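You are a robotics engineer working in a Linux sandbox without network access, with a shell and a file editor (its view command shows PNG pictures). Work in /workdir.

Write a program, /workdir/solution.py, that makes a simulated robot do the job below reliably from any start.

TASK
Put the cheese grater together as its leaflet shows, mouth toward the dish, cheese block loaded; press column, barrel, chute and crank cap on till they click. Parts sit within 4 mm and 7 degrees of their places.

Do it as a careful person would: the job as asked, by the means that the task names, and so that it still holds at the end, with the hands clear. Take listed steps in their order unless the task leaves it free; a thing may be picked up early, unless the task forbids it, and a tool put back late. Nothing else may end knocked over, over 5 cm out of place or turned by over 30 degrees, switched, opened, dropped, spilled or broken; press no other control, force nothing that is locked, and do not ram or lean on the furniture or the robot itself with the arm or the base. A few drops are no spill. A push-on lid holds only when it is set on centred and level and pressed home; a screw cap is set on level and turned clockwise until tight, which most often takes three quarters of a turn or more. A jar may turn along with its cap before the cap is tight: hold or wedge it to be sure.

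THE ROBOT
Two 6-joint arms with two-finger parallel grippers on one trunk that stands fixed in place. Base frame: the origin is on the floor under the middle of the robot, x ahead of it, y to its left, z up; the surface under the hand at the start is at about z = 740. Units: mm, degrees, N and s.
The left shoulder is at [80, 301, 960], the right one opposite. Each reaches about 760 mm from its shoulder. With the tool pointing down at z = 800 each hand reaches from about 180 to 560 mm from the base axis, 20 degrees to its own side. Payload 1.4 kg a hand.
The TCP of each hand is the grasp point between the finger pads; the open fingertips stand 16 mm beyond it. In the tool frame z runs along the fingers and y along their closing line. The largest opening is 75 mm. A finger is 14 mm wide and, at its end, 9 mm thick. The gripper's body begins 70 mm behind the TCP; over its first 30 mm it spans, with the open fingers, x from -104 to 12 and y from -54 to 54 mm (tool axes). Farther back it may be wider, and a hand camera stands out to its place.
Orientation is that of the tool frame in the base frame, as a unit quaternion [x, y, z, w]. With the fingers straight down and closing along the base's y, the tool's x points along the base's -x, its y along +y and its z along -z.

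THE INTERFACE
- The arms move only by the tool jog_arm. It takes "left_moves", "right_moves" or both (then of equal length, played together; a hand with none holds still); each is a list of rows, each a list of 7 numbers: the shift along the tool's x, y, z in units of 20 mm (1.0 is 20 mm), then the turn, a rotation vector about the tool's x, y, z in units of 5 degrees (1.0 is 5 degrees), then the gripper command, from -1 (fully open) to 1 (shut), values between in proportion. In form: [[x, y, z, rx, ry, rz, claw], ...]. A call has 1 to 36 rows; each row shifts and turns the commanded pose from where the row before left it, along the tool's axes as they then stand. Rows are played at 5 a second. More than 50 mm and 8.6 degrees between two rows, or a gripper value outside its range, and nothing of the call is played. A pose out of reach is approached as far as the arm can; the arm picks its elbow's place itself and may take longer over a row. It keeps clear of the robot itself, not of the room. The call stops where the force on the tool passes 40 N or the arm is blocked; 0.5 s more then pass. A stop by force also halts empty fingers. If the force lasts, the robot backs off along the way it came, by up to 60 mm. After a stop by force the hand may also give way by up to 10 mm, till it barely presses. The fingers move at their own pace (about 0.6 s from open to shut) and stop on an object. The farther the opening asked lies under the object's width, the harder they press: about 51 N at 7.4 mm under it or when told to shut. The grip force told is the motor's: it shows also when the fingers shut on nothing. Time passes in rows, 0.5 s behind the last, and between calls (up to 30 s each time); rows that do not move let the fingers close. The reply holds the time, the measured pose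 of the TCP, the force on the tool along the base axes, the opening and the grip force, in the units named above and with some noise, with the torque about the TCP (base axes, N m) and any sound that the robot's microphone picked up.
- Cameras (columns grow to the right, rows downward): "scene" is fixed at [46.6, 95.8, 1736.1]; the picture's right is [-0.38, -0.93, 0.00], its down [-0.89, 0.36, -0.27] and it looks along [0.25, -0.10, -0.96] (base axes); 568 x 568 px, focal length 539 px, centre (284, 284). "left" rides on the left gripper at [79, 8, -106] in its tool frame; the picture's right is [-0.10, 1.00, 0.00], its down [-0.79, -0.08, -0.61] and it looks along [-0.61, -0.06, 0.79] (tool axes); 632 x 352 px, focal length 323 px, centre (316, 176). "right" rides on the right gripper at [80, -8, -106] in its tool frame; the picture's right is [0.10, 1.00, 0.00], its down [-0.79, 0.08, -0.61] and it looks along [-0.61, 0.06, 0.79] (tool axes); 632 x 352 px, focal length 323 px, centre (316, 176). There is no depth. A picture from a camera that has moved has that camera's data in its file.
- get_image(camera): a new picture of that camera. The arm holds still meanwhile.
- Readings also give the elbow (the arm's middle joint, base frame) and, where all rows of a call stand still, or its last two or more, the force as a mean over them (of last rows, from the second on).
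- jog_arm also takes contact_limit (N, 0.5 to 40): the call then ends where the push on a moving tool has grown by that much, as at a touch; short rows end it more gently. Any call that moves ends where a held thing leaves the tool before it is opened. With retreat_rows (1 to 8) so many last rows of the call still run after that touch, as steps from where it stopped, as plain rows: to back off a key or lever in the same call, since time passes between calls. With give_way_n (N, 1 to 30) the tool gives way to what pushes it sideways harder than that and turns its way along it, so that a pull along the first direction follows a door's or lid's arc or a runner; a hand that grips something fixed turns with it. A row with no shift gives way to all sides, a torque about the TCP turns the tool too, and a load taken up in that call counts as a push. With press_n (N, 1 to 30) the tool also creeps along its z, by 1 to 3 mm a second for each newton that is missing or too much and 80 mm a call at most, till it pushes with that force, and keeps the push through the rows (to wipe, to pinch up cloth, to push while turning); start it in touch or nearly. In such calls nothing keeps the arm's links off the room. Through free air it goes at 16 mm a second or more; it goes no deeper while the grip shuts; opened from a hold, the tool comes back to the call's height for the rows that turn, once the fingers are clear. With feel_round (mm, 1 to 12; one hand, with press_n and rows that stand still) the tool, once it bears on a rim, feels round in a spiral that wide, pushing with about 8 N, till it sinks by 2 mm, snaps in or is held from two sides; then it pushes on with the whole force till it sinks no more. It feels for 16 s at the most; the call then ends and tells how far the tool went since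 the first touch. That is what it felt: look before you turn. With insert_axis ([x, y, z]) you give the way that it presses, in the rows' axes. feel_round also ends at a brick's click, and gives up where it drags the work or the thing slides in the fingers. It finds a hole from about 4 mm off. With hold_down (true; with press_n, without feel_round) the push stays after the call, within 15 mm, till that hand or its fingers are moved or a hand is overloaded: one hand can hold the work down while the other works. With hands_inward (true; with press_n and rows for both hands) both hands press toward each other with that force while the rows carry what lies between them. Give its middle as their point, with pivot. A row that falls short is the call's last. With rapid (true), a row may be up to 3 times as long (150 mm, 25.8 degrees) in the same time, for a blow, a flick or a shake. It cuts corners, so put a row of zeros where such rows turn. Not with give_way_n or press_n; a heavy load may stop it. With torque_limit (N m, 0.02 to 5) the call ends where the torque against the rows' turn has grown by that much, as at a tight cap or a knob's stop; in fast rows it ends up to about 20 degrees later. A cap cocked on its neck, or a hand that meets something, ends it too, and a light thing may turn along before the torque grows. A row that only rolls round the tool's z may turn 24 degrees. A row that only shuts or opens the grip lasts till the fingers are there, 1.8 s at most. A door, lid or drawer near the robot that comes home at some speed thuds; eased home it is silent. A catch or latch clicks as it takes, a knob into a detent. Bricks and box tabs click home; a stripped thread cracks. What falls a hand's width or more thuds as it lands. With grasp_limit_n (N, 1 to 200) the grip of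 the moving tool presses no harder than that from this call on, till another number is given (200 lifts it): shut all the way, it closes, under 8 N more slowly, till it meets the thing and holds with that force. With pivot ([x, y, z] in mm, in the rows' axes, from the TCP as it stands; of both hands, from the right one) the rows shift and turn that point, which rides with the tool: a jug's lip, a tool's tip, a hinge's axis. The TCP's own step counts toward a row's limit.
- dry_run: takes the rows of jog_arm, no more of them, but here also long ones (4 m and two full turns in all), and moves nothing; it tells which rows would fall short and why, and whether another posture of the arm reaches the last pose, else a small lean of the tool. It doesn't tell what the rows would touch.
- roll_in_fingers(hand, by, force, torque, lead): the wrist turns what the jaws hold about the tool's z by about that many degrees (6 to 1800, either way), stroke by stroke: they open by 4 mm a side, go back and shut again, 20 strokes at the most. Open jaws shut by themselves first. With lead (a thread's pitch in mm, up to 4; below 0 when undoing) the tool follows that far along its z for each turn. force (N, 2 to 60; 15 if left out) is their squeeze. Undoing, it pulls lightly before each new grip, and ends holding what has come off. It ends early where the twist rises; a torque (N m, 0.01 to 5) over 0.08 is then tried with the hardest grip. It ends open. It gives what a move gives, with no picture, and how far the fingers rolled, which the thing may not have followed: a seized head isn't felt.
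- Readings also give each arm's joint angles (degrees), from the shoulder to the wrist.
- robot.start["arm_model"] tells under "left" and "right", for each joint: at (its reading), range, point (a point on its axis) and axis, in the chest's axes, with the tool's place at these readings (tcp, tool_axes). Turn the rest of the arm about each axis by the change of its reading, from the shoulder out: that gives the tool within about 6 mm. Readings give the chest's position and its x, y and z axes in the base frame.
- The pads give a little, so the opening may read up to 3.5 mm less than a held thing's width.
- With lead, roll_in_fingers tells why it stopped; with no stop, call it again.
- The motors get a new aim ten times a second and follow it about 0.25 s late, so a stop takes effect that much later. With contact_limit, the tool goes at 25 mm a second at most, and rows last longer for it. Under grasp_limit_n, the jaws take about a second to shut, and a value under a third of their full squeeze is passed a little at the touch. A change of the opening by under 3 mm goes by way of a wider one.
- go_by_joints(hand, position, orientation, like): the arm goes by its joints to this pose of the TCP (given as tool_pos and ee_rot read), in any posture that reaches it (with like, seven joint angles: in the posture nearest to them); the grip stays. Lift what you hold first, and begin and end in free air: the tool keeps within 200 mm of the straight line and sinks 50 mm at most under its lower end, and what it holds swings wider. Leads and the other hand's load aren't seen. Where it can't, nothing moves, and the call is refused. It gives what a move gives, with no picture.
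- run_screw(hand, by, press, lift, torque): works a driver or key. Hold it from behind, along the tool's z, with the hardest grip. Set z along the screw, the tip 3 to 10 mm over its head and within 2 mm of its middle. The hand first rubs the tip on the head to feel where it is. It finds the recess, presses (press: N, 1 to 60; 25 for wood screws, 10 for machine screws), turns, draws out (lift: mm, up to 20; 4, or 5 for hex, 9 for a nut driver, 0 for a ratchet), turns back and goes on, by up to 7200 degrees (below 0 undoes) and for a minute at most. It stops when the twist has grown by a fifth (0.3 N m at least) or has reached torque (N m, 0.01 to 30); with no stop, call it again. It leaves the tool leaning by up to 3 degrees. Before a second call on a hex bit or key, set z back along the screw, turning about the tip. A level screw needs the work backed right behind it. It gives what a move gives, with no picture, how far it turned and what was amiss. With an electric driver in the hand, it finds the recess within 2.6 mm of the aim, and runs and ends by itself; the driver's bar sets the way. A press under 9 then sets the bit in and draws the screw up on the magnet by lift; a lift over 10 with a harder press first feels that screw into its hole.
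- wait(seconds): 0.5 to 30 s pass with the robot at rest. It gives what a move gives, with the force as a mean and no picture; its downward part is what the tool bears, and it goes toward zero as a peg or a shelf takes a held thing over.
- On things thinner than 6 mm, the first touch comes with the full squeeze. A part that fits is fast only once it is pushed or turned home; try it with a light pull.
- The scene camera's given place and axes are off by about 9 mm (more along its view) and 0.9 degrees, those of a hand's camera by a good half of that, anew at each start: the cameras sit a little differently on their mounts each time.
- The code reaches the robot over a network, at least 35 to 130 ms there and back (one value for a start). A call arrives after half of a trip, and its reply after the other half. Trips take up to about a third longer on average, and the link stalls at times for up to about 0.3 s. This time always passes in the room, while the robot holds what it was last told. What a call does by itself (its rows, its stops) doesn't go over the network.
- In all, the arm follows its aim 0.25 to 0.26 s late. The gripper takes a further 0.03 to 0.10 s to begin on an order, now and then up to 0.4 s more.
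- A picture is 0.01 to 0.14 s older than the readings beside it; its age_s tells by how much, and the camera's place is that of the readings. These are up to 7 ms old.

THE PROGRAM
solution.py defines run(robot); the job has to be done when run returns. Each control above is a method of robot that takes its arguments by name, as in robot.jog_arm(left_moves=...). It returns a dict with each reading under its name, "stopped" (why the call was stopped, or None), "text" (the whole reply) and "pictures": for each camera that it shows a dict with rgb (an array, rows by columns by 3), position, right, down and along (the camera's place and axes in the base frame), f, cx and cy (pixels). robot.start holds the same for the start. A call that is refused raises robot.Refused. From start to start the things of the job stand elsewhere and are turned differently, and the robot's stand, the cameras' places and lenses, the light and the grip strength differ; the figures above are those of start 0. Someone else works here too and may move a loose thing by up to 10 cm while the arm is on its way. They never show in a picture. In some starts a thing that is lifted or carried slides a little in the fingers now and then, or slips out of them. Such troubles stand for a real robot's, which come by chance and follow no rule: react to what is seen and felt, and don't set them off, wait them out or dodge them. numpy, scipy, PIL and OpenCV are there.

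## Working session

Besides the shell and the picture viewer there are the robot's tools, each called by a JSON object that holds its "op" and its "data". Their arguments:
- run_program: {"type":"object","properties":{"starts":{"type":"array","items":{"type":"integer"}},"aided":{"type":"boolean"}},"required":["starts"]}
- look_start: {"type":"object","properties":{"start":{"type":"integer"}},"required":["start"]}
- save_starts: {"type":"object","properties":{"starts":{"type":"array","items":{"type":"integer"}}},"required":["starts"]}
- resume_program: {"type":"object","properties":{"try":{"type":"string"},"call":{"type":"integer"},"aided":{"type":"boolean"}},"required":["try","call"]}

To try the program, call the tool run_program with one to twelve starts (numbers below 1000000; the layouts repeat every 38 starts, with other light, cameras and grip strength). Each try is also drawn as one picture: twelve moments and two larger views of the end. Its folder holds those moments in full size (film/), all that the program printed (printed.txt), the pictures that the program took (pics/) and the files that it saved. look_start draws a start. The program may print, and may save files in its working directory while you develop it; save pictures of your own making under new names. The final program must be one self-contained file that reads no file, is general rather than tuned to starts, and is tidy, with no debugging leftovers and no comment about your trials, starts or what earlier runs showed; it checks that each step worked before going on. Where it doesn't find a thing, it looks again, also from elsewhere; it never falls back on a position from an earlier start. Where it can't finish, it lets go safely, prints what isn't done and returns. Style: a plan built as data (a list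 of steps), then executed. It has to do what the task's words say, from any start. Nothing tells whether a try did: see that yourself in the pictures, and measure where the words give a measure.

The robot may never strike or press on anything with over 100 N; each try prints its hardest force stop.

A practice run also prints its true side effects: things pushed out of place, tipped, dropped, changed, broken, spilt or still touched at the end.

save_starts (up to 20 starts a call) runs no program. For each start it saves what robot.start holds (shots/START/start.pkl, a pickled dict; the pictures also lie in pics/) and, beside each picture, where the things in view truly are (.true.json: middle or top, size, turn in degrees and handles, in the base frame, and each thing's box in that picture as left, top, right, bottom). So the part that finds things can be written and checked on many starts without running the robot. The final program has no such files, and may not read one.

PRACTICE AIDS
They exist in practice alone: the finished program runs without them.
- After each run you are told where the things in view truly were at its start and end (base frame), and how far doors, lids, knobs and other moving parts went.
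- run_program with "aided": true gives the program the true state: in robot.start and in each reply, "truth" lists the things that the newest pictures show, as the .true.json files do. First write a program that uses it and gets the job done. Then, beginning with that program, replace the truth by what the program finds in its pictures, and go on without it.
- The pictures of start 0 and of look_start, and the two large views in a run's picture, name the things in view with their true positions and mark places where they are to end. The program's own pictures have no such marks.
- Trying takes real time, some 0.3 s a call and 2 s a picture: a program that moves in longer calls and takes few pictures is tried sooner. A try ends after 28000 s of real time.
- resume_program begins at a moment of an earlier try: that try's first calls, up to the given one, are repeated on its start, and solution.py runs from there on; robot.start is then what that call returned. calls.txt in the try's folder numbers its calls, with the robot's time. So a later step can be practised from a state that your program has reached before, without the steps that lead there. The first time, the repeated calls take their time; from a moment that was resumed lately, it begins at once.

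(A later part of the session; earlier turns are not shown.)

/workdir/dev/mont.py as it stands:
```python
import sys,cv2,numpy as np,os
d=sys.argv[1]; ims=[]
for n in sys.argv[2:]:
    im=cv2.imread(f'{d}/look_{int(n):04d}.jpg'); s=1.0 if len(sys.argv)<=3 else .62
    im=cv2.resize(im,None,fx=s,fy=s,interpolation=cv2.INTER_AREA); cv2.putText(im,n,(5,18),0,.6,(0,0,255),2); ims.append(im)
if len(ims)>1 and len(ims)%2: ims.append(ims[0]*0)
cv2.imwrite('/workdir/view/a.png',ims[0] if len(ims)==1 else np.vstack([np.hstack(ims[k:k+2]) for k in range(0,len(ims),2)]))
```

View /workdir/runs/015_start0/film.png

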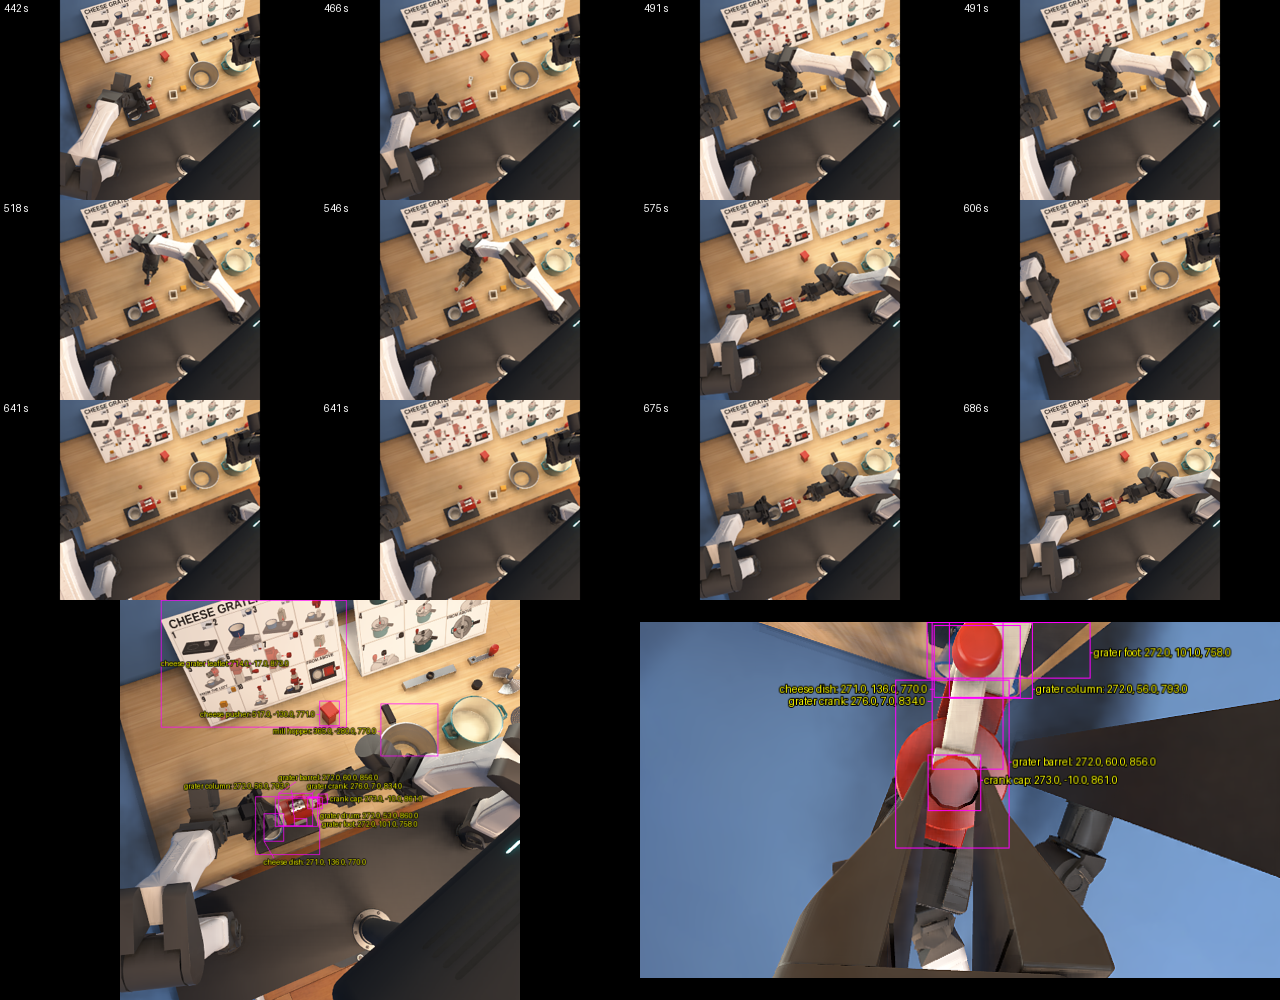

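```bash
cd /workdir; rm -f view/a.png; python dev/mont.py runs/015_start0 531 546 457 474; cat src/c_parts.py src/d_view.py
```

```text
# ---------------------------------------------------------------- the parts
# Each has its origin in the middle of the face that it stands on.

WOOD, RED, YELLOW, PALE, DARK, BLUE = range(6)


def catalogue():
    s = {name: Shape() for name in
         ("foot", "dish", "column", "barrel", "drum", "crank", "cap", "chute", "cheese", "pusher", "hopper", "square")}
    s["foot"].prism([(85, 50, 0), (85, 50, 17.1)], bevel=2.7)
    s["foot"].prism([(11, 11, 17.1), (11, 11, 33.7), (9, 9, 35.7)], shift(45), bevel=0.3, stands=True)
    s["foot"].lathe([(35, 17.1), (29.8, 17.1), (29.8, 13.1), (0, 13.1)], shift(-35.5), rims=[1])
    s["dish"].lathe([(0, 0), (25.3, 0), (36, 34), (32.9, 34), (24.8, 4.8), (0, 4.8)], bevel=1.0,
                    bore=[(24.8, 4.8), (33.2, 35)])
    s["column"].prism([(17, 17, 0), (17, 17, 54)], bevel=0.7)
    s["column"].prism([(11, 11, 54), (11, 11, 67), (9, 9, 69)], bevel=0.3, stands=True)
    s["barrel"].lathe([(26.6, -27), (26.6, -32), (29.5, -32), (29.5, 32), (6.4, 32), (6.4, 28)],
                      shift(z=48) @ spin(Y, 90), bore=[(26.6, -33), (26.6, 28)])
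    s["barrel"].prism([(19.8, 16.9, 68), (19.8, 16.9, 86)], shift(4), hole=(16.8, 13.9), rims=[1])
    s["barrel"].prism([(16.7, 16.2, 0), (16.7, 16.2, 28)], shift(4), rims=[0])
    s["drum"].lathe([(21.7, 9), (21.7, 0), (27.2, 0), (27.2, 9.7), (0, 9.7)])
    s["drum"].lathe([(0, 9.7), (25, 9.7), (25, 64.1), (25, 66.5), (22.7, 68.8), (0, 68.8)], bevel=0.3, rims=[2, 3, 4])
    s["drum"].lathe([(0, 68.8), (6, 68.8), (6, 76.3), (0, 76.3)])
    s["drum"].lathe([(0, 76.3), (4, 76.3), (4, 85), (0, 85)], rims=[], smooth=[])
    s["square"].SPACING = 0.8
    s["square"].prism([(4, 4, 76.3), (4, 4, 85)], bevel=0.3, stands=True)
    s["drum"].lathe([(0, 85), (3.4, 85), (3.4, 96), (0, 96)], bevel=1.0, rims=[2])
    s["crank"].prism([(11, 11, 0), (11, 11, 9.9)], shift(-25.2), hole=(4.4, 4.4))
    s["crank"].prism([(25.5, 8.1, 0), (25.5, 8.1, 5.8)], shift(9.4), bevel=1.0)
    s["crank"].lathe([(0, 5.8), (5.3, 5.8), (10, 26.5), (8.5, 37.7), (0, 37.7)], shift(26.2), bevel=2.0, rims=[1, 3])
    s["cap"].lathe([(0, 0), (10.2, 0), (10.2, 14.7), (0, 14.7)], bevel=1.3)
    s["chute"].prism([(23.5, 20.4, 0), (23.5, 20.4, 42.8)], hole=(16.9, 13.9))
    s["cheese"].prism([(14.9, 11.9, 0), (14.9, 11.9, 35.9)], bevel=1.3)
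    s["pusher"].prism([(15.8, 13.1, 0), (15.8, 13.1, 51.3)], rims=[0])
    s["pusher"].prism([(21.8, 18.8, 50.3), (21.8, 18.8, 61.6)], bevel=3.2)
    s["hopper"].lathe([(0, 0), (55, 0), (79, 60), (75, 60), (50, 3), (0, 3)], rims=[2, 3], smooth=[], bore=[(50, 3), (75.5, 61)])
    s["hopper"].block(shift(112), (40, 14), (0, 70))
    s["hopper"].block(HERE, [92], (0, 40))
    return {name: shape.done() for name, shape in s.items()}


# For each: its colours, the main one first; a level ring (x, y, z, radius) that shows the main colour;
# the turn after which it looks the same; the share of its edges that a picture should bear out.
LOOKS = {
    "foot": ((DARK, PALE, BLUE), (0, 0, 17, 28), 360, 0.62),
    "hopper": ((PALE, WOOD, DARK, BLUE), (0, 0, 60, 0), 1, 0.55),
    "barrel": ((RED, DARK), (0, 0, 55, 22), 360, 0.58),
    "drum": ((PALE, WOOD, DARK), (0, 0, 69, 17), 1, 0.5),
    "dish": ((PALE, BLUE, DARK), (0, 0, 34, 22), 1, 0.55),
    "pusher": ((RED,), (0, 0, 58, 14), 180, 0.6),
    "chute": ((PALE, WOOD, DARK), (0, 0, 43, 19), 180, 0.58),
    "column": ((PALE, WOOD), (0, 0, 62, 8), 90, 0.48),
    "cheese": ((YELLOW,), (0, 0, 28, 8), 180, 0.67),
    "crank": ((RED, PALE), (26.2, 0, 30, 5), 360, 0.62),
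    "cap": ((RED,), (0, 0, 12, 6), 1, 0.65),
}

# A finger's outline in the tool frame, from its inner face outward: along its back, and along the far edge of its pad.
FINGER_BACK = np.array([[6.6, 2.1, 14], [7.25, 2.3, 10], [7.45, 3.2, 4], [7.43, 4.67, -4], [7.34, 6.05, -12],
                        [7.77, 8.59, -20], [7.71, 12.08, -28], [7.75, 15.36, -36], [7.73, 18.73, -44], [8.03, 21.7, -52]])
FINGER_EDGE = np.array([[-5.19, 0, 14], [-9.94, 0, 10], [-15.22, 0, 4], [-21.02, 0, -4], [-25.93, 0, -12],
                        [-31.13, 0, -20], [-36.29, 0, -28], [-41.76, 0, -36], [-47.76, 0, -44]])
FINGER_TIP = np.array([[5.3, 0.3, 16], [5.3, 1.7, 16]])


def both_fingers(points, gap):
    return [(points + Y * gap / 2) * (1, side, 1) for side in (1, -1)]


def finger_shape(gap):
    shape = Shape()
    for outline in (FINGER_BACK, FINGER_EDGE, FINGER_TIP):
        for points in both_fingers(outline, gap):
            for p, q in zip(points, points[1:]):
                shape.line(p, q, X, -Z, 0.0)
    shape.solid(grid((-9, -8), (0, 1), (-80, -79)))
    return shape.done()
# ---------------------------------------------------------------- pictures

OPPONENT = np.array([[0.33, 0.34, 0.33], [0.7, 0.0, -0.7], [0.6, -1.0, 0.4]], np.float32)


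def grown(mask, pixels):
    return cv2.dilate(mask, cv2.getStructuringElement(cv2.MORPH_ELLIPSE, (2 * pixels + 1,) * 2))


class View:
    """One picture, its edge strengths, and what stands between the camera and the scene."""

    def __init__(self, rgb, f, centre):
        self.rgb, self.f, self.centre = np.ascontiguousarray(rgb), f, np.asarray(centre, float)
        self.size = np.array(rgb.shape[1::-1])
        smooth = cv2.GaussianBlur(self.rgb.astype(np.float32), (0, 0), 0.7)
        colour = smooth @ OPPONENT.T
        dx, dy = (cv2.Scharr(colour, cv2.CV_32F, *order) / 32 for order in ((1, 0), (0, 1)))
        light = cv2.GaussianBlur(smooth.max(2), (0, 0), 3) + 40
        self.tensor = np.dstack([(dx * dx).sum(2), (dx * dy).sum(2), (dy * dy).sum(2)]) / light[..., None] ** 2
        self.blocked = np.pad(np.zeros(self.size[::-1] - 2, np.uint8), 1, constant_values=1)
        self.colours = self.sort_colours(np.log(smooth + 8))

    @staticmethod
    def sort_colours(logs):
        """Each pixel's colour, judged against the table's wood."""
        tints = np.dstack([logs[..., 0] - logs[..., 1], logs[..., 1] - logs[..., 2], logs[..., 1]])
        wood, some = np.array([0.25, 0.30, 4.9]), tints[::4, ::4].reshape(-1, 3)
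        for width in (0.13, 0.09):
            alike = some[np.all(np.abs(some - wood) < (width, width, 0.8), 1)]
            if len(alike) > 400:
                wood = np.median(alike, 0)
        red, yellow, light = np.moveaxis(tints - wood, -1, 0)
        warmth = red + yellow
        tests = [red - 0.6 * yellow > 0.27, yellow > 0.22, warmth < -0.64,
                 (light < -0.9) | (light < -0.42) & (warmth < -0.22), warmth < -0.16]
        return np.select(tests, [RED, YELLOW, BLUE, DARK, PALE], WOOD).astype(np.uint8)

    def shrunk(self, times):
        def shrink(image):
            return cv2.resize(image, None, fx=1 / times, fy=1 / times, interpolation=cv2.INTER_AREA)
        small = View(shrink(self.rgb), self.f / times, (self.centre + 0.5) / times - 0.5)
        small.blocked = shrink(self.blocked * 255)
        return small

    def silhouette(self, placed):
        mask = np.zeros_like(self.blocked)
        for shape, seen_at in placed:
            for corners, _ in shape.solids:
                points = apply(seen_at, corners)
                pixels = np.rint(self.project(points[points[:, 2] > 10])).astype(np.int32)
                if len(pixels) > 2:
                    cv2.fillConvexPoly(mask, cv2.convexHull(pixels), 1)
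        return mask

    @staticmethod
    def at(image, pixels):
        u, v = (np.clip(pixels[..., k] + 0.5, 0, image.shape[1 - k] - 1).astype(np.intp) for k in (0, 1))
        return image[v, u]

    def block_fingers(self, tool_at, gap):
        """Leaves out the hand's own fingers and body."""
        outline = np.vstack([[[12, 26, -70], [9, 23, -60]], FINGER_BACK[::-1], FINGER_TIP[::-1], FINGER_EDGE, [[-95, 0, -70]]])
        plate = np.array([[12, 66, -70], [-104, 66, -70], [-104, -66, -70], [12, -66, -70]])
        for points in (*both_fingers(outline, gap), plate):
            cv2.fillPoly(self.blocked, [np.rint(self.project(apply(tool_at, points))).astype(np.int32)], 1)
        self.blocked = grown(self.blocked, 4)

    def block_balls(self, balls):
        for *centre, radius in balls[balls[:, 2] > 0.5 * balls[:, 3] + 15]:
            rim = np.array(centre) + 1.15 * radius * unit(np.cross(centre, spokes(10)))
            pixels = np.rint(self.project(rim)).astype(np.int32)
            if radius > 0 and rim[:, 2].min() > 5:
                cv2.fillConvexPoly(self.blocked, cv2.convexHull(pixels), 1)

    def project(self, points):
        scale = self.f / np.maximum(points[..., 2], 1.0)
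        return np.stack([points[..., 0] * scale + self.centre[0], points[..., 1] * scale + self.centre[1]], -1)

    def ray(self, pixels):
        flat = (np.asarray(pixels, float) - self.centre) / self.f
        return np.concatenate([flat, np.ones(flat.shape[:-1] + (1,))], -1)

    def free(self, pixels):
        return self.at(self.blocked, pixels) == 0

    def edginess(self, points, sighting):
        """How many of a sighting's edges lie on edges of the picture, for each set of places of its points."""
        pixels = self.project(points)
        strength = self.strength(pixels, sighting.normals) ** 2
        return (strength / (strength + 0.03 ** 2) * self.free(pixels)) @ np.where(sighting.outline, 1.0, 0.5)

    def strength(self, pixels, normals):
        """How sharply the colour changes along the normals, less the change across them."""
        at = pixels.astype(np.float32)
        g = cv2.remap(self.tensor, at[..., 0], at[..., 1], cv2.INTER_LINEAR)
        nx, ny = normals[..., 0], normals[..., 1]
        along = g[..., 0] * nx * nx + 2 * g[..., 1] * nx * ny + g[..., 2] * ny * ny
        return np.sqrt(np.maximum(along - 2.5 * (g[..., 0] + g[..., 2] - along), 0))


class Sighting:
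    """The edges of one shape in one picture, each with the picture's edges that lie near it."""

    def __init__(self, view, shape, seen_at, others=(), reach=6, most=400, whole=False):
        self.view = view
        eye = inv(seen_at)[:3, 3]
        points, tangents, outward, facing, outline = shape.edges(eye)
        there = apply(seen_at, points)
        pixels = view.project(there)
        along = view.project(there + tangents @ seen_at[:3, :3].T) - pixels
        index = np.flatnonzero(facing & (there[:, 2] > 20) & (norm(along, axis=1) * there[:, 2] > 0.3 * view.f))
        index = index[~shape.hides(eye, points[index] + outward[index])]
        possible = max(len(index), 1)
        index = index[whole | view.free(pixels[index])]
        for other, other_at in others:
            back = inv(other_at)
            index = index[~other.hides(back[:3, 3], apply(back, there[index] + outward[index] @ seen_at[:3, :3].T))]
        self.share = len(index) / possible
        index = index[::len(index) // most + 1]
        self.points, self.outline = points[index], outline[index]
        self.origins = pixels[index]
        self.normals = unit(along[index]) @ np.array([[0, 1], [-1, 0]])
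        self.offsets = self.peaks = np.zeros((len(index), 1))
        if len(index) and reach:
            self.search(reach)

    def search(self, reach):
        steps = np.arange(-reach - 1, reach + 1.01, 0.75)
        pixels = self.origins[:, None] + steps[:, None] * self.normals[:, None]
        s = self.view.strength(pixels, self.normals[:, None])
        low, mid, high = s[:, :-2], s[:, 1:-1], s[:, 2:]
        peak = (mid > low) & (mid >= high) & self.view.free(pixels[:, 1:-1])
        self.offsets = steps[1:-1] + 0.375 * np.clip((high - low) / np.maximum(2 * mid - low - high, 1e-9), -1, 1)
        self.peaks = peak * mid ** 2 / (mid ** 2 + 0.022 ** 2)

    def misses(self, seen_at):
        there = apply(seen_at, self.points)
        return there, self.offsets - np.sum((self.view.project(there) - self.origins) * self.normals, 1)[:, None]

    def equations(self, seen_at, blur):
        """Per edge point: the rate of its picture place by a step of the shape, its miss, and its weight."""
        there, miss = self.misses(seen_at)
        likely = self.peaks * np.exp(-0.5 * (miss / blur) ** 2)
        total = likely.sum(1)
        weight = np.where(self.outline, 1.0, 0.6) * total / (total + 0.25)
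        flat = there[:, :2] / there[:, 2:]
        push = np.c_[self.normals, -np.sum(self.normals * flat, 1)] * self.view.f / there[:, 2:] @ seen_at[:3, :3]
        return np.c_[push, np.radians(np.cross(self.points, push))], (likely * miss).sum(1) / (total + 1e-9), weight

    def support(self, seen_at):
        """The share of the visible edges that the picture bears out."""
        if not len(self.points):
            return 0.0
        hit = (self.peaks * np.exp(-0.5 * (self.misses(seen_at)[1] / 1.1) ** 2)).max(1)
        return np.average(hit, weights=np.where(self.outline, 1.0, 0.4))


class Match:
    """A shape's pose in a picture, fitted to the edges from a first guess."""

    STAGES = ((6, 2.5), (4, 1.3), (3, 0.8))

    def __init__(self, view, shape, expected, doubt, guess, others):
        self.seen_at, prior = guess, inv(doubt)
        for reach, blur in self.STAGES:
            self.sighting = Sighting(view, shape, self.seen_at, others, reach)
            for _ in range(4):
                rates, miss, weight = self.sighting.equations(self.seen_at, blur)
                weighted = rates.T * weight / (3 * blur ** 2)
                self.information, self.pull = weighted @ rates, weighted @ miss
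                off = to_step(inv(expected) @ self.seen_at)
                step = np.linalg.solve(prior + self.information, self.pull - prior @ off)
                self.seen_at = self.seen_at @ from_step(step)
                self.pull = self.pull - self.information @ step
        self.count = len(self.sighting.points)
        self.support = self.sighting.support(self.seen_at)
        self.surprise = off @ prior @ off
        self.merit = self.count * (self.support - 0.3) - self.surprise

    def evidence(self):
        """Information and pull, less what the shape's own small errors leave open."""
        ray = inv(self.seen_at)[:3, 3]
        errors = block_diag(0.12 ** 2 * np.eye(3) + 0.004 ** 2 * np.outer(ray, ray), 0.15 ** 2 * np.eye(3))
        damping = inv(np.eye(6) + self.information @ errors)
        return damping @ self.information, damping @ self.pull


def guesses(view, shape, expected, doubt, others, count=3):
    """The poses that the edges favour, on a grid along the directions of most doubt, each with its merit."""
    sighting = Sighting(view, shape, expected, others, reach=0, most=90)
    if len(sighting.points) < 10:
        return []
    root = np.linalg.cholesky(doubt)
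    _, spreads, axes = np.linalg.svd(sighting.equations(expected, 1.0)[0] @ root / np.sqrt(len(sighting.points)), False)
    spacing = max(1.5, (np.prod(6 * spreads[:4] + 1) / 6000) ** (1 / 3))
    ranges = [np.arange(-(3 * s // spacing), 3 * s // spacing + 1) * spacing / s for s in spreads[:4] + 1e-9]
    sigmas = grid(*ranges)
    sigmas = sigmas[norm(sigmas, axis=1) < 3.5]
    poses = expected @ from_step(sigmas @ axes[:4] @ root.T)
    merits = view.edginess(apply(poses, sighting.points), sighting) - 0.5 * np.sum(sigmas ** 2, 1)
    found = []
    while len(found) < count and merits.max() > -np.inf:
        best = merits.argmax()
        found.append((merits[best], poses[best]))
        merits[norm((sigmas - sigmas[best]) * spreads[:4], axis=1) < 4] = -np.inf
    return found


def best_match(view, shape, expected, doubt, others):
    found = guesses(view, shape, expected, doubt, others)
    matches = [Match(view, shape, expected, doubt, guess, others) for merit, guess in found if merit >= 0.8 * found[0][0]]
    return max(matches, key=lambda match: match.merit, default=None)


def colours_fit(view, part, seen_at, others):
    """The shares of the part's own colours inside its outline, of its main colour round it, and of wood round it."""
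    inside = view.silhouette([(part.shape, seen_at)])
    free = (view.blocked == 0) & (view.silhouette(others) == 0)
    within = view.colours[free & (grown(1 - inside, 2) == 0)]
    around = view.colours[free & (grown(inside, 6) > grown(inside, 2))]
    if min(len(within), len(around)) < 20:
        return 1.0, 0.0, 1.0
    return np.isin(within, part.colours).mean(), np.mean(around == part.colours[0]), np.mean(around == WOOD)


def on_level(view, camera, pixels, height):
    """Where the rays through these pixels meet a level plane."""
    rays = view.ray(pixels) @ camera[:3, :3].T
    return camera[:3, 3] + rays * (height - camera[2, 3]) / np.minimum(rays[:, 2:], -1e-3)


def candidates(view, camera, part, rest, others, allowed):
    """Poses on the table, best first, where the part's mark has its colour and its edges are borne out."""
    mark, radius, seen = apply(rest, part.mark[:3]), part.mark[3], inv(camera)
    scale = view.f / max(camera[2, 3] - TABLE, 140)
    times = int(np.clip(np.rint(part.shape.radius * scale / 36), 1, 3))
    small = view.shrunk(times)
    coloured = (view.colours == part.colours[0]) & (view.silhouette(others) == 0) & (view.blocked == 0)
    pixels = grid(*(np.arange(0, size, 1.5 * times) for size in view.size))
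    pixels = pixels[view.at(cv2.blur(coloured.astype(np.float32), (int(3 * radius * scale) + 3,) * 2), pixels) > 0.12]
    spots = on_level(view, camera, pixels, TABLE + mark[2])
    ring = apply(spin(Z, np.arange(0, 360, 30)), X)
    spots = spots[allowed(spots)]
    spots = spots[view.at(coloured, view.project(apply(seen, spots[:, None] + radius * ring))).mean(1) > 0.55]
    around = view.project(apply(seen, spots[:, None] - Z * mark[2] + (part.shape.radius + 6) * ring))
    spots = spots[(view.at(view.colours, around) == WOOD).mean(1) > 0.35]
    found = []
    while len(spots):
        near = norm(spots - spots[0], axis=1) < 50 * times
        group, spots, tries = spots[near], spots[~near], []
        middle = group.mean(0)
        for yaw in np.arange(0, part.period if rest is HERE else 360, 7.5):
            there = pose(middle) @ spin(Z, yaw) @ pose(-mark) @ rest
            sighting = Sighting(small, part.shape, seen @ there, reach=0, most=60, whole=True)
            places = apply(seen @ there, sighting.points) + ((group - middle) @ seen[:3, :3].T)[:, None]
            merits = small.edginess(places, sighting) / (len(sighting.points) + 1)
            tries.append((merits.max(), pose(group[merits.argmax()] - middle) @ there))
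        found += sorted(tries, key=lambda entry: -entry[0])[:4]
    return [there for merit, there in sorted(found, key=lambda entry: -entry[0])[:7] if merit > 0.35]
```

View /workdir/view/a.png

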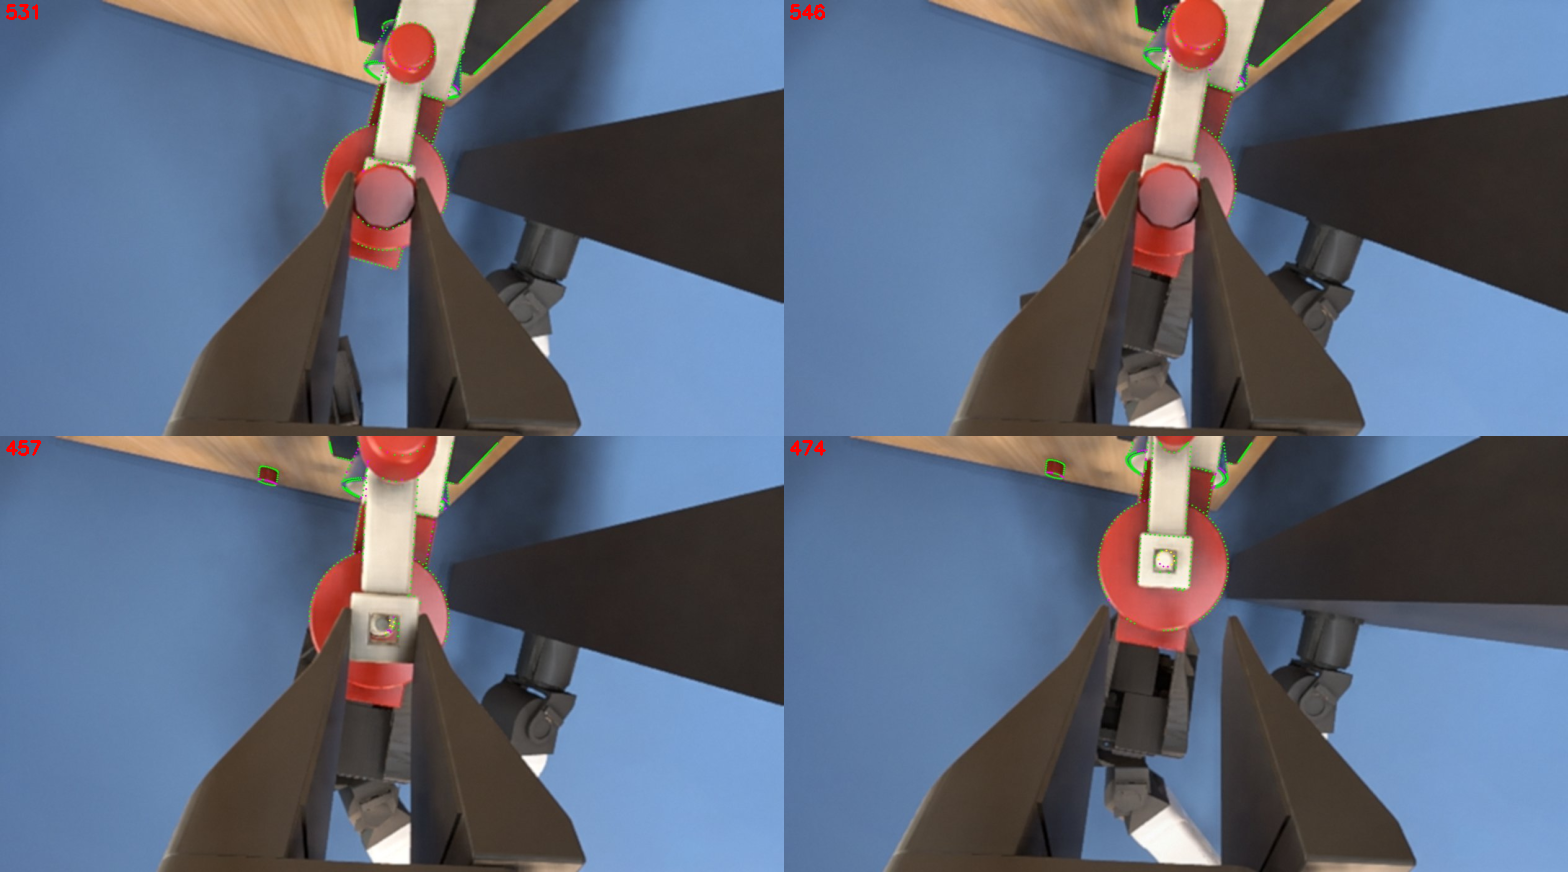

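```bash
cd /workdir; cat src/b_shape.py src/e_belief.py src/f_scene.py
```

```text
# ---------------------------------------------------------------- shapes

class Shape:
    """A rigid thing as a camera sees it: solids that hide, and edges that show."""

    SPACING = 2.0

    def __init__(self):
        self.solids = []
        self.creases = []
        self.cones = []
        self.blocks = []

    def crease(self, points, tangents, normal_a, normal_b, bevel):
        """A rounded convex edge between two faces; with a bevel of 0, any sharp edge."""
        points = np.asarray(points, float)
        t, a, b = (np.broadcast_to(unit(v), points.shape) for v in (tangents, normal_a, normal_b))
        centres = points - bevel * (a + b) / (1 + np.sum(a * b, 1, keepdims=True))
        self.creases.append(np.c_[centres, t, a, b, np.full(len(points), bevel)])

    def line(self, p, q, normal_a, normal_b, bevel):
        length = norm(q - p)
        count = max(1, int((length - 2 * bevel) / self.SPACING - 0.37))
        shares = 0.5 + (np.arange(count) - (count - 1) / 2) * min(self.SPACING / length, 1 / count)
        self.crease(p + shares[:, None] * (q - p), q - p, normal_a, normal_b, bevel)

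    def prism(self, levels, at=HERE, bevel=0.6, hole=None, stands=False, rims=None):
        """A solid with rectangular sections (half x, half y, z), and a straight hole (half x, half y)."""
        signs = np.array([[1, -1], [1, 1], [-1, 1], [-1, -1]])
        loops = [apply(at, np.c_[signs * (hx, hy), np.full(4, z)]) for hx, hy, z in levels]
        up = at[:3, 2]
        sides = [[unit(np.cross(low[(k + 1) % 4] - low[k], high[k] - low[k])) for k in range(4)]
                 for low, high in zip(loops, loops[1:])]
        faces = [[-up] * 4] + sides + [[up] * 4]
        for i, loop in enumerate(loops):
            for k in range(4):
                if i == 0 and stands:
                    self.line(loop[k], loop[(k + 1) % 4], up, faces[1][k], 0.0)
                elif rims is None or i in rims:
                    self.line(loop[k], loop[(k + 1) % 4], faces[i][k], faces[i + 1][k], bevel)
                if i < len(sides) and norm(loops[i + 1][k] - loop[k]) > 4:
                    self.line(loop[k], loops[i + 1][k], sides[i][k - 1], sides[i][k], bevel)
        holes = []
        if hole:
            bottom, top = levels[0][2], levels[-1][2]
            rim = apply(at, np.c_[signs * hole, np.full(4, top)])
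            for k in range(4):
                self.line(rim[k], rim[(k + 1) % 4], up, -unit(np.cross(rim[(k + 1) % 4] - rim[k], up)), bevel)
            holes = [apply(at, [[*(s * hole), z] for s in signs for z in (bottom - 1, top + 1)])]
        self.solid(np.vstack(loops), holes)
        self.block(at, np.max(levels, 0)[:2], [level[2] for level in levels])

    def lathe(self, profile, at=HERE, bevel=0.6, rims=None, bore=None, smooth=None):
        """A turned solid. Its profile (radius, z) runs outward, up, and in again; a bore is a convex profile."""
        profile = np.array(profile, float)
        steps = unit(np.diff(profile, axis=0))
        normals = np.c_[steps[:, 1], -steps[:, 0]]
        for i in range(1, len(profile) - 1) if rims is None else rims:
            radius, z = profile[i]
            count = max(8, int(2 * np.pi * radius / self.SPACING + 0.37))
            angles = np.arange(count) * 2 * np.pi / count
            out = np.c_[np.cos(angles), np.sin(angles), np.zeros(count)] @ at[:3, :3].T
            a, b = (out * n[0] + at[:3, 2] * n[1] for n in normals[i - 1:i + 1])
            convex = steps[i - 1, 0] * steps[i, 1] - steps[i - 1, 1] * steps[i, 0] > 0
            self.crease(apply(at, Z * z) + radius * out, np.cross(at[:3, 2], out), a, b, bevel * convex)
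        for i in range(len(steps)) if smooth is None else smooth:
            if steps[i, 1] > 0.5:
                count = max(1, int((profile[i + 1, 1] - profile[i, 1]) / self.SPACING - 0.37))
                for share in (np.arange(count) + 0.5) / count:
                    radius, z = profile[i] + share * (profile[i + 1] - profile[i])
                    self.cones.append(np.r_[apply(at, Z * z), at[:3, 2], radius, normals[i]])
        self.solid(self.swept(profile, at), [self.swept(np.array(bore, float), at, 1.01)] if bore else [])
        self.block(at, np.max(profile, 0)[:1], profile[:, 1])

    @staticmethod
    def swept(profile, at, scale=1.0):
        angles = np.arange(20) * np.pi / 10
        return apply(at, [[scale * r * np.cos(a), scale * r * np.sin(a), z] for r, z in profile for a in angles])

    def solid(self, corners, holes=()):
        planes = [np.unique(ConvexHull(c).equations.round(5), axis=0) for c in (corners, *holes)]
        self.solids.append((corners[ConvexHull(corners).vertices], planes))

    def block(self, at, widths, heights):
        """A box (two half widths) or a cylinder (a radius) to keep clear of."""
        self.blocks.append((inv(at @ shift(z=(min(heights) + max(heights)) / 2)), np.r_[widths, np.ptp(heights) / 2]))

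    def distance(self, points):
        nearest = np.full(points.shape[:-1], np.inf)
        for into, half in self.blocks:
            x, y, z = np.moveaxis(np.abs(apply(into, points)), -1, 0)
            beyond = np.stack([x, y, z] if len(half) == 3 else [np.hypot(x, y), z], -1) - half
            nearest = np.minimum(nearest, norm(np.maximum(beyond, 0), axis=-1) + np.minimum(beyond.max(-1), 0))
        return nearest

    def done(self):
        self.creases = np.vstack(self.creases)
        self.cones = np.array(self.cones).reshape(-1, 9)
        self.corners = np.vstack([corners for corners, _ in self.solids])
        self.middle = (self.corners.min(0) + self.corners.max(0)) / 2
        self.radius = norm(self.corners - self.middle, axis=1).max()
        self.balls = np.c_[self.creases[::5, :3], np.zeros(len(self.creases[::5]))]
        return self

    def resting(self, turn):
        """The pose in which it lies on a level face, turned like this, with its middle over the origin."""
        corners = apply(turn, self.corners)
        return pose(-np.r_[apply(turn, self.middle)[:2], corners[:, 2].min()]) @ turn

    def edges(self, eye):
        """Points, tangents and steps off the surface of the edges seen from `eye`; which face it; which are outlines."""
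        c, t, a, b, bevel = np.split(self.creases, [3, 6, 9, 12], axis=1)
        ray = unit(eye - c)
        front_a, front_b = np.sum(a * ray, 1) > 0, np.sum(b * ray, 1) > 0
        outline = front_a != front_b
        across = unit(np.cross(t, ray))
        across *= np.sign(np.sum(across * (a + b), 1, keepdims=True))
        normal = np.where(outline[:, None], across, unit(a + b))
        found = [(c + bevel * normal, t, normal * (0.5 + 0.45 * bevel), front_a | front_b, outline)]
        centre, axis, radius, slope = np.split(self.cones, [3, 6, 7], axis=1)
        along = np.sum((eye - centre) * axis, 1, keepdims=True)
        out = eye - centre - along * axis
        reach = np.maximum(norm(out, axis=1, keepdims=True), 1e-6)
        cosine = (radius - along * slope[:, 1:] / slope[:, :1]) / reach
        shows = np.abs(cosine[:, 0]) < 0.98
        cosine = np.clip(cosine, -1, 1)
        for side in (1, -1):
            spoke = (cosine * out + side * np.sqrt(1 - cosine ** 2) * np.cross(axis, out)) / reach
            found.append((centre + radius * spoke, slope[:, :1] * axis - slope[:, 1:] * spoke,
                          0.5 * (slope[:, :1] * spoke + slope[:, 1:] * axis), shows, np.ones(len(centre), bool)))
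        return [np.concatenate(column) for column in zip(*found)]

    def hides(self, eye, points, swell=0.0):
        """Which points lie behind this shape, seen from `eye`."""
        rays = points - eye
        hidden = np.zeros(len(points), bool)
        near = norm(np.cross(unit(rays), self.middle - eye), axis=1) < self.radius + swell
        if not near.any():
            return hidden
        rays = rays[near]
        thin = 0.3 / norm(rays, axis=1)
        for _, (outer, *holes) in self.solids:
            enter, leave = self.crossing(outer, eye, rays, swell)
            enter, leave = np.maximum(enter, 0), np.minimum(leave, 1)
            length = leave - enter
            for hole in holes:
                first, last = self.crossing(hole, eye, rays, -swell)
                length = length - np.maximum(0, np.minimum(last, leave) - np.maximum(first, enter))
            hidden[near] |= length > thin
        return hidden

    @staticmethod
    def crossing(planes, eye, rays, swell):
        rate = rays @ planes[:, :3].T
        rate[rate == 0] = 1e-9
        share = (swell - planes[:, 3] - planes[:, :3] @ eye) / rate
        return np.where(rate < 0, share, -np.inf).max(1), np.where(rate > 0, share, np.inf).min(1)
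# ---------------------------------------------------------------- what the robot believes

def spread(*deviations):
    return np.diag(np.square(deviations, dtype=float))


class Belief:
    """A Kalman filter over the errors of the arms, the cameras' mounts and the poses of the things."""

    def __init__(self):
        self.members, self.cov = [], np.zeros((0, 0))

    def enrol(self, member, spreads):
        self.members.append(member)
        self.cov = block_diag(self.cov, spread(*spreads))
        return slice(len(self.cov) - len(spreads), len(self.cov))

    def dismiss(self, member):
        """Takes out the member that was enrolled last."""
        self.members.remove(member)
        self.cov = self.cov[:member.slot.start, :member.slot.start]

    def forget(self, slot, doubt, kept=0.0):
        """Keeps only a share of what is known of these entries, and adds doubt."""
        self.cov[slot] *= kept
        self.cov[:, slot] *= kept
        self.cov[slot, slot] += doubt

    def relation(self, viewer, body):
        """The pose of a body in the viewer's frame, and its rates by the entries of the filter."""
        seen_at = inv(viewer.world()) @ body.world()
        return seen_at, body.rates() - adjoint(inv(seen_at)) @ viewer.rates()

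    def doubt(self, viewer, body):
        seen_at, rates = self.relation(viewer, body)
        return seen_at, rates @ self.cov @ rates.T

    def learn(self, viewer, body, seen_at, information, pull=np.zeros(6)):
        change = np.zeros(len(self.cov))
        for _ in range(3):
            expected, rates = self.relation(viewer, body)
            link = self.cov @ rates.T
            gain = link @ inv(np.eye(6) + information @ rates @ link)
            step = gain @ (pull + information @ (to_step(inv(expected) @ seen_at) + rates @ change)) - change
            for member in self.members:
                member.nudge(step[member.slot])
            change += step
        self.cov -= gain @ information @ link.T
        self.cov = (self.cov + self.cov.T) / 2


class Body:
    """A thing with an uncertain pose: on the table, or borne by a hand or by another thing."""

    def __init__(self, belief):
        self.belief, self.bearer, self.local = belief, None, None
        self.slot = belief.enrol(self, np.ones(6))

    def put(self, bearer, local, doubt):
        self.bearer, self.local = bearer, local
        self.belief.forget(self.slot, doubt)

    def world(self):
        return self.bearer.world() @ self.local if self.bearer else self.local

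    def rates(self):
        rates = adjoint(inv(self.local)) @ self.bearer.rates() if self.bearer else np.zeros((6, len(self.belief.cov)))
        rates[:, self.slot] += np.eye(6)
        return rates

    def nudge(self, step):
        if self.local is not None:
            self.local = self.local @ from_step(step)


class Part(Body):
    def __init__(self, belief, name, shape):
        super().__init__(belief)
        self.name, self.shape = name, shape
        self.colours, self.mark, self.period, self.support = LOOKS[name]
        self.sightings = self.misses = 0

    def roll(self, degrees):
        """Turns the frame of a round part about its axis."""
        self.local = self.local @ spin(Z, degrees)
        into = adjoint(spin(Z, -degrees))
        self.belief.cov[self.slot] = into @ self.belief.cov[self.slot]
        self.belief.cov[:, self.slot] = self.belief.cov[:, self.slot] @ into.T

    def known(self):
        return self.local is not None and (not isinstance(self.bearer, Part) or self.bearer.known())

    def lay(self, there, distance, angle):
        """Puts it on the table, with doubt about its place and its turn."""
        into = adjoint(pose(rotation=there[:3, :3].T))
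        self.put(None, there, into @ spread(distance, distance, 0.1, 0.1, 0.1, angle) @ into.T)


class Linkage:
    """Where a TCP truly is: the joints' readings, with the arm's stand, zeros, sag and play put right."""

    STAND, ZEROS, SAG, PLAY = (slice(k, k + 6) for k in (0, 6, 12, 18))
    USUAL = np.r_[0, 0, -1, 0, -0.65, 0, np.zeros(6), 0, 0.045, 0.03, 0.37, 0.22, 0, np.zeros(6)]
    SPREADS = np.array([[10, 5, 3, 0.4, 0.6, 0.3], [0.6, 0.7, 0.7, 2.5, 2, 2.2],
                        [0.01, 0.05, 0.05, 0.22, 0.22, 0.01], [0.1, 0.1, 0.1, 0.2, 0.2, 0.2]]).ravel()
    LINK_WEIGHTS = ((1, (0, 0, 132), 14.4), (2, (-30, 0, 122), 9.6), (3, (0, 0, 37), 4.6), (5, (0, 0, 56), 9.8))

    def __init__(self, belief, side):
        self.belief, self.side = belief, side
        self.errors, self.q, self.load = self.USUAL.copy(), np.zeros(6), np.zeros(6)
        self.slot = belief.enrol(self, self.SPREADS)
        self.nudge(0)

    def nudge(self, step):
        self.errors += step
        self.stand = pose(shoulder(self.side)) @ from_step(self.errors[self.STAND]) @ pose(-shoulder(self.side))
        self.frames = self.frames_at(self.q)

    def moved_to(self, q):
        kept = np.exp(-np.abs(q - self.q).max() / 8)
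        self.errors[self.PLAY] *= kept
        doubt = spread(*self.SPREADS[self.PLAY]) * (1 - kept ** 2)
        self.belief.forget(slice(self.slot.stop - 6, self.slot.stop), doubt, kept)
        self.q, self.load = q, self.load_at(q)
        self.nudge(0)

    def load_at(self, q):
        """The torque of the arm's own weight about each joint, N m."""
        frames = np.array(linkage(self.side, q))
        axes = np.einsum("kij,kj->ki", frames[:6, :3, :3], joint_axes(self.side))
        torques = np.zeros(6)
        for link, middle, weight in self.LINK_WEIGHTS:
            levers = apply(frames[link], middle) - frames[:link + 1, :3, 3]
            torques[:link + 1] += np.sum(np.cross(Z, levers) * axes[:link + 1], 1) * weight / 1000
        return torques

    def bend(self, load):
        return self.errors[self.ZEROS] + self.errors[self.SAG] * load + self.errors[self.PLAY]

    def frames_at(self, q):
        return [self.stand @ frame for frame in linkage(self.side, q + self.bend(self.load))]

    def joints_at(self, T):
        """About what the joints read when the TCP truly is at T."""
        return joints_for(self.side, inv(self.stand) @ T) - self.bend(self.load)

    def reading_at(self, T):
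        """What the TCP reads when it truly is at T."""
        q = self.joints_at(T)
        return linkage(self.side, q + self.bend(self.load) - self.bend(self.load_at(q)))[-1]

    def world(self):
        return self.frames[-1]

    def rates(self):
        into = inv(self.world())
        joints = np.array([adjoint(into @ frame)[:, 3:] @ axis for frame, axis in zip(self.frames, joint_axes(self.side))]).T
        rates = np.zeros((6, len(self.belief.cov)))
        rates[:, self.slot] = np.c_[adjoint(into @ pose(shoulder(self.side))), joints, joints * self.load, joints]
        return rates
# ---------------------------------------------------------------- the scene

ROLLS = np.arange(-45, 45, 2.0)


class Scene:
    """Keeps track of the parts in the pictures of the hands' cameras."""

    def __init__(self):
        self.belief = Belief()
        shapes = catalogue()
        self.parts = {name: Part(self.belief, name, shapes[name]) for name in LOOKS}
        self.square = shapes["square"]

    def known(self):
        return [part for part in self.parts.values() if part.known()]

    def study(self, view, camera, seek=()):
        """Brings the belief up to date with one picture; gives the matches of the parts that it shows."""
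        def others(part):
            seen = inv(camera.world())
            return [(other.shape, seen @ other.world()) for other in self.known() if other is not part]

        def extent(part):
            return len(Sighting(view, part.shape, inv(camera.world()) @ part.world(), reach=0).points)

        matches = {}
        for part in sorted(filter(extent, self.known()), key=extent, reverse=True):
            match = best_match(view, part.shape, *self.belief.doubt(camera, part), others(part))
            if match is None or match.count < 20:
                continue
            coloured = colours_fit(view, part, match.seen_at, others(part))[0] > 0.6
            if coloured and match.support > part.support - 0.1 and match.surprise < 30:
                self.belief.learn(camera, part, match.seen_at, *match.evidence())
                part.sightings, part.misses, matches[part.name] = part.sightings + 1, 0, match
            elif match.sighting.share > 0.6:
                part.misses += 1
                if part.bearer is None and (part.misses > 1 or part.sightings < 2 or not coloured):
                    part.local = None
        for part in self.parts.values():
            if part.local is None or part.name in seek:
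                to_beat = matches[part.name].support + 0.04 if part.name in matches else 0
                match = self.find(view, camera, part, others(part), to_beat)
                if match:
                    matches[part.name] = match
        return matches

    def square_scores(self, view, camera):
        """How well a picture bears out the edges of the drum's square, at each of ROLLS."""
        seen = inv(camera.world())
        others = [(part.shape, seen @ part.world()) for part in self.known()]
        nudges = np.c_[grid((-0.4, 0, 0.4), (-0.4, 0, 0.4)), np.zeros(9)]
        scores = np.zeros(len(ROLLS))
        for k, seen_at in enumerate(seen @ self.parts["drum"].world() @ spin(Z, ROLLS)):
            sighting = Sighting(view, self.square, seen_at, others, reach=0)
            if len(sighting.points) < 15:
                return 0 * scores
            strength = view.strength(view.project(apply(seen_at, sighting.points) + nudges[:, None]), sighting.normals)
            scores[k] = (strength / (strength + 0.04)).mean(1).max()
        return scores - np.median(scores)

    def find(self, view, camera, part, others, to_beat):
        """Searches the whole picture for a part that is on the table."""
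        def allowed(spots):
            return spots[:, 1] < -120 if part.name == "hopper" else spots[:, 1] > -300

        trial, best = Part(self.belief, part.name, part.shape), None
        for there in candidates(view, camera.world(), part, HERE, others, allowed):
            trial.lay(there, 5, 6)
            expected, doubt = self.belief.doubt(camera, trial)
            match = Match(view, part.shape, expected, doubt, expected, others)
            own, alike, wood = colours_fit(view, part, match.seen_at, others)
            sound = match.sighting.share > 0.65 and match.support > part.support and own > 0.7 and alike < 0.35 and wood > 0.3
            DEBUG(part.name, there, match, own, alike, wood, sound)  # dev
            if sound and (best is None or match.support > best[0].support):
                best = match, there
        self.belief.dismiss(trial)
        if best and best[0].support > to_beat:
            match, there = best
            part.lay(there, 10, 10)
            self.belief.learn(camera, part, match.seen_at, *match.evidence())
            part.sightings, part.misses = 1, 0
            return match
```

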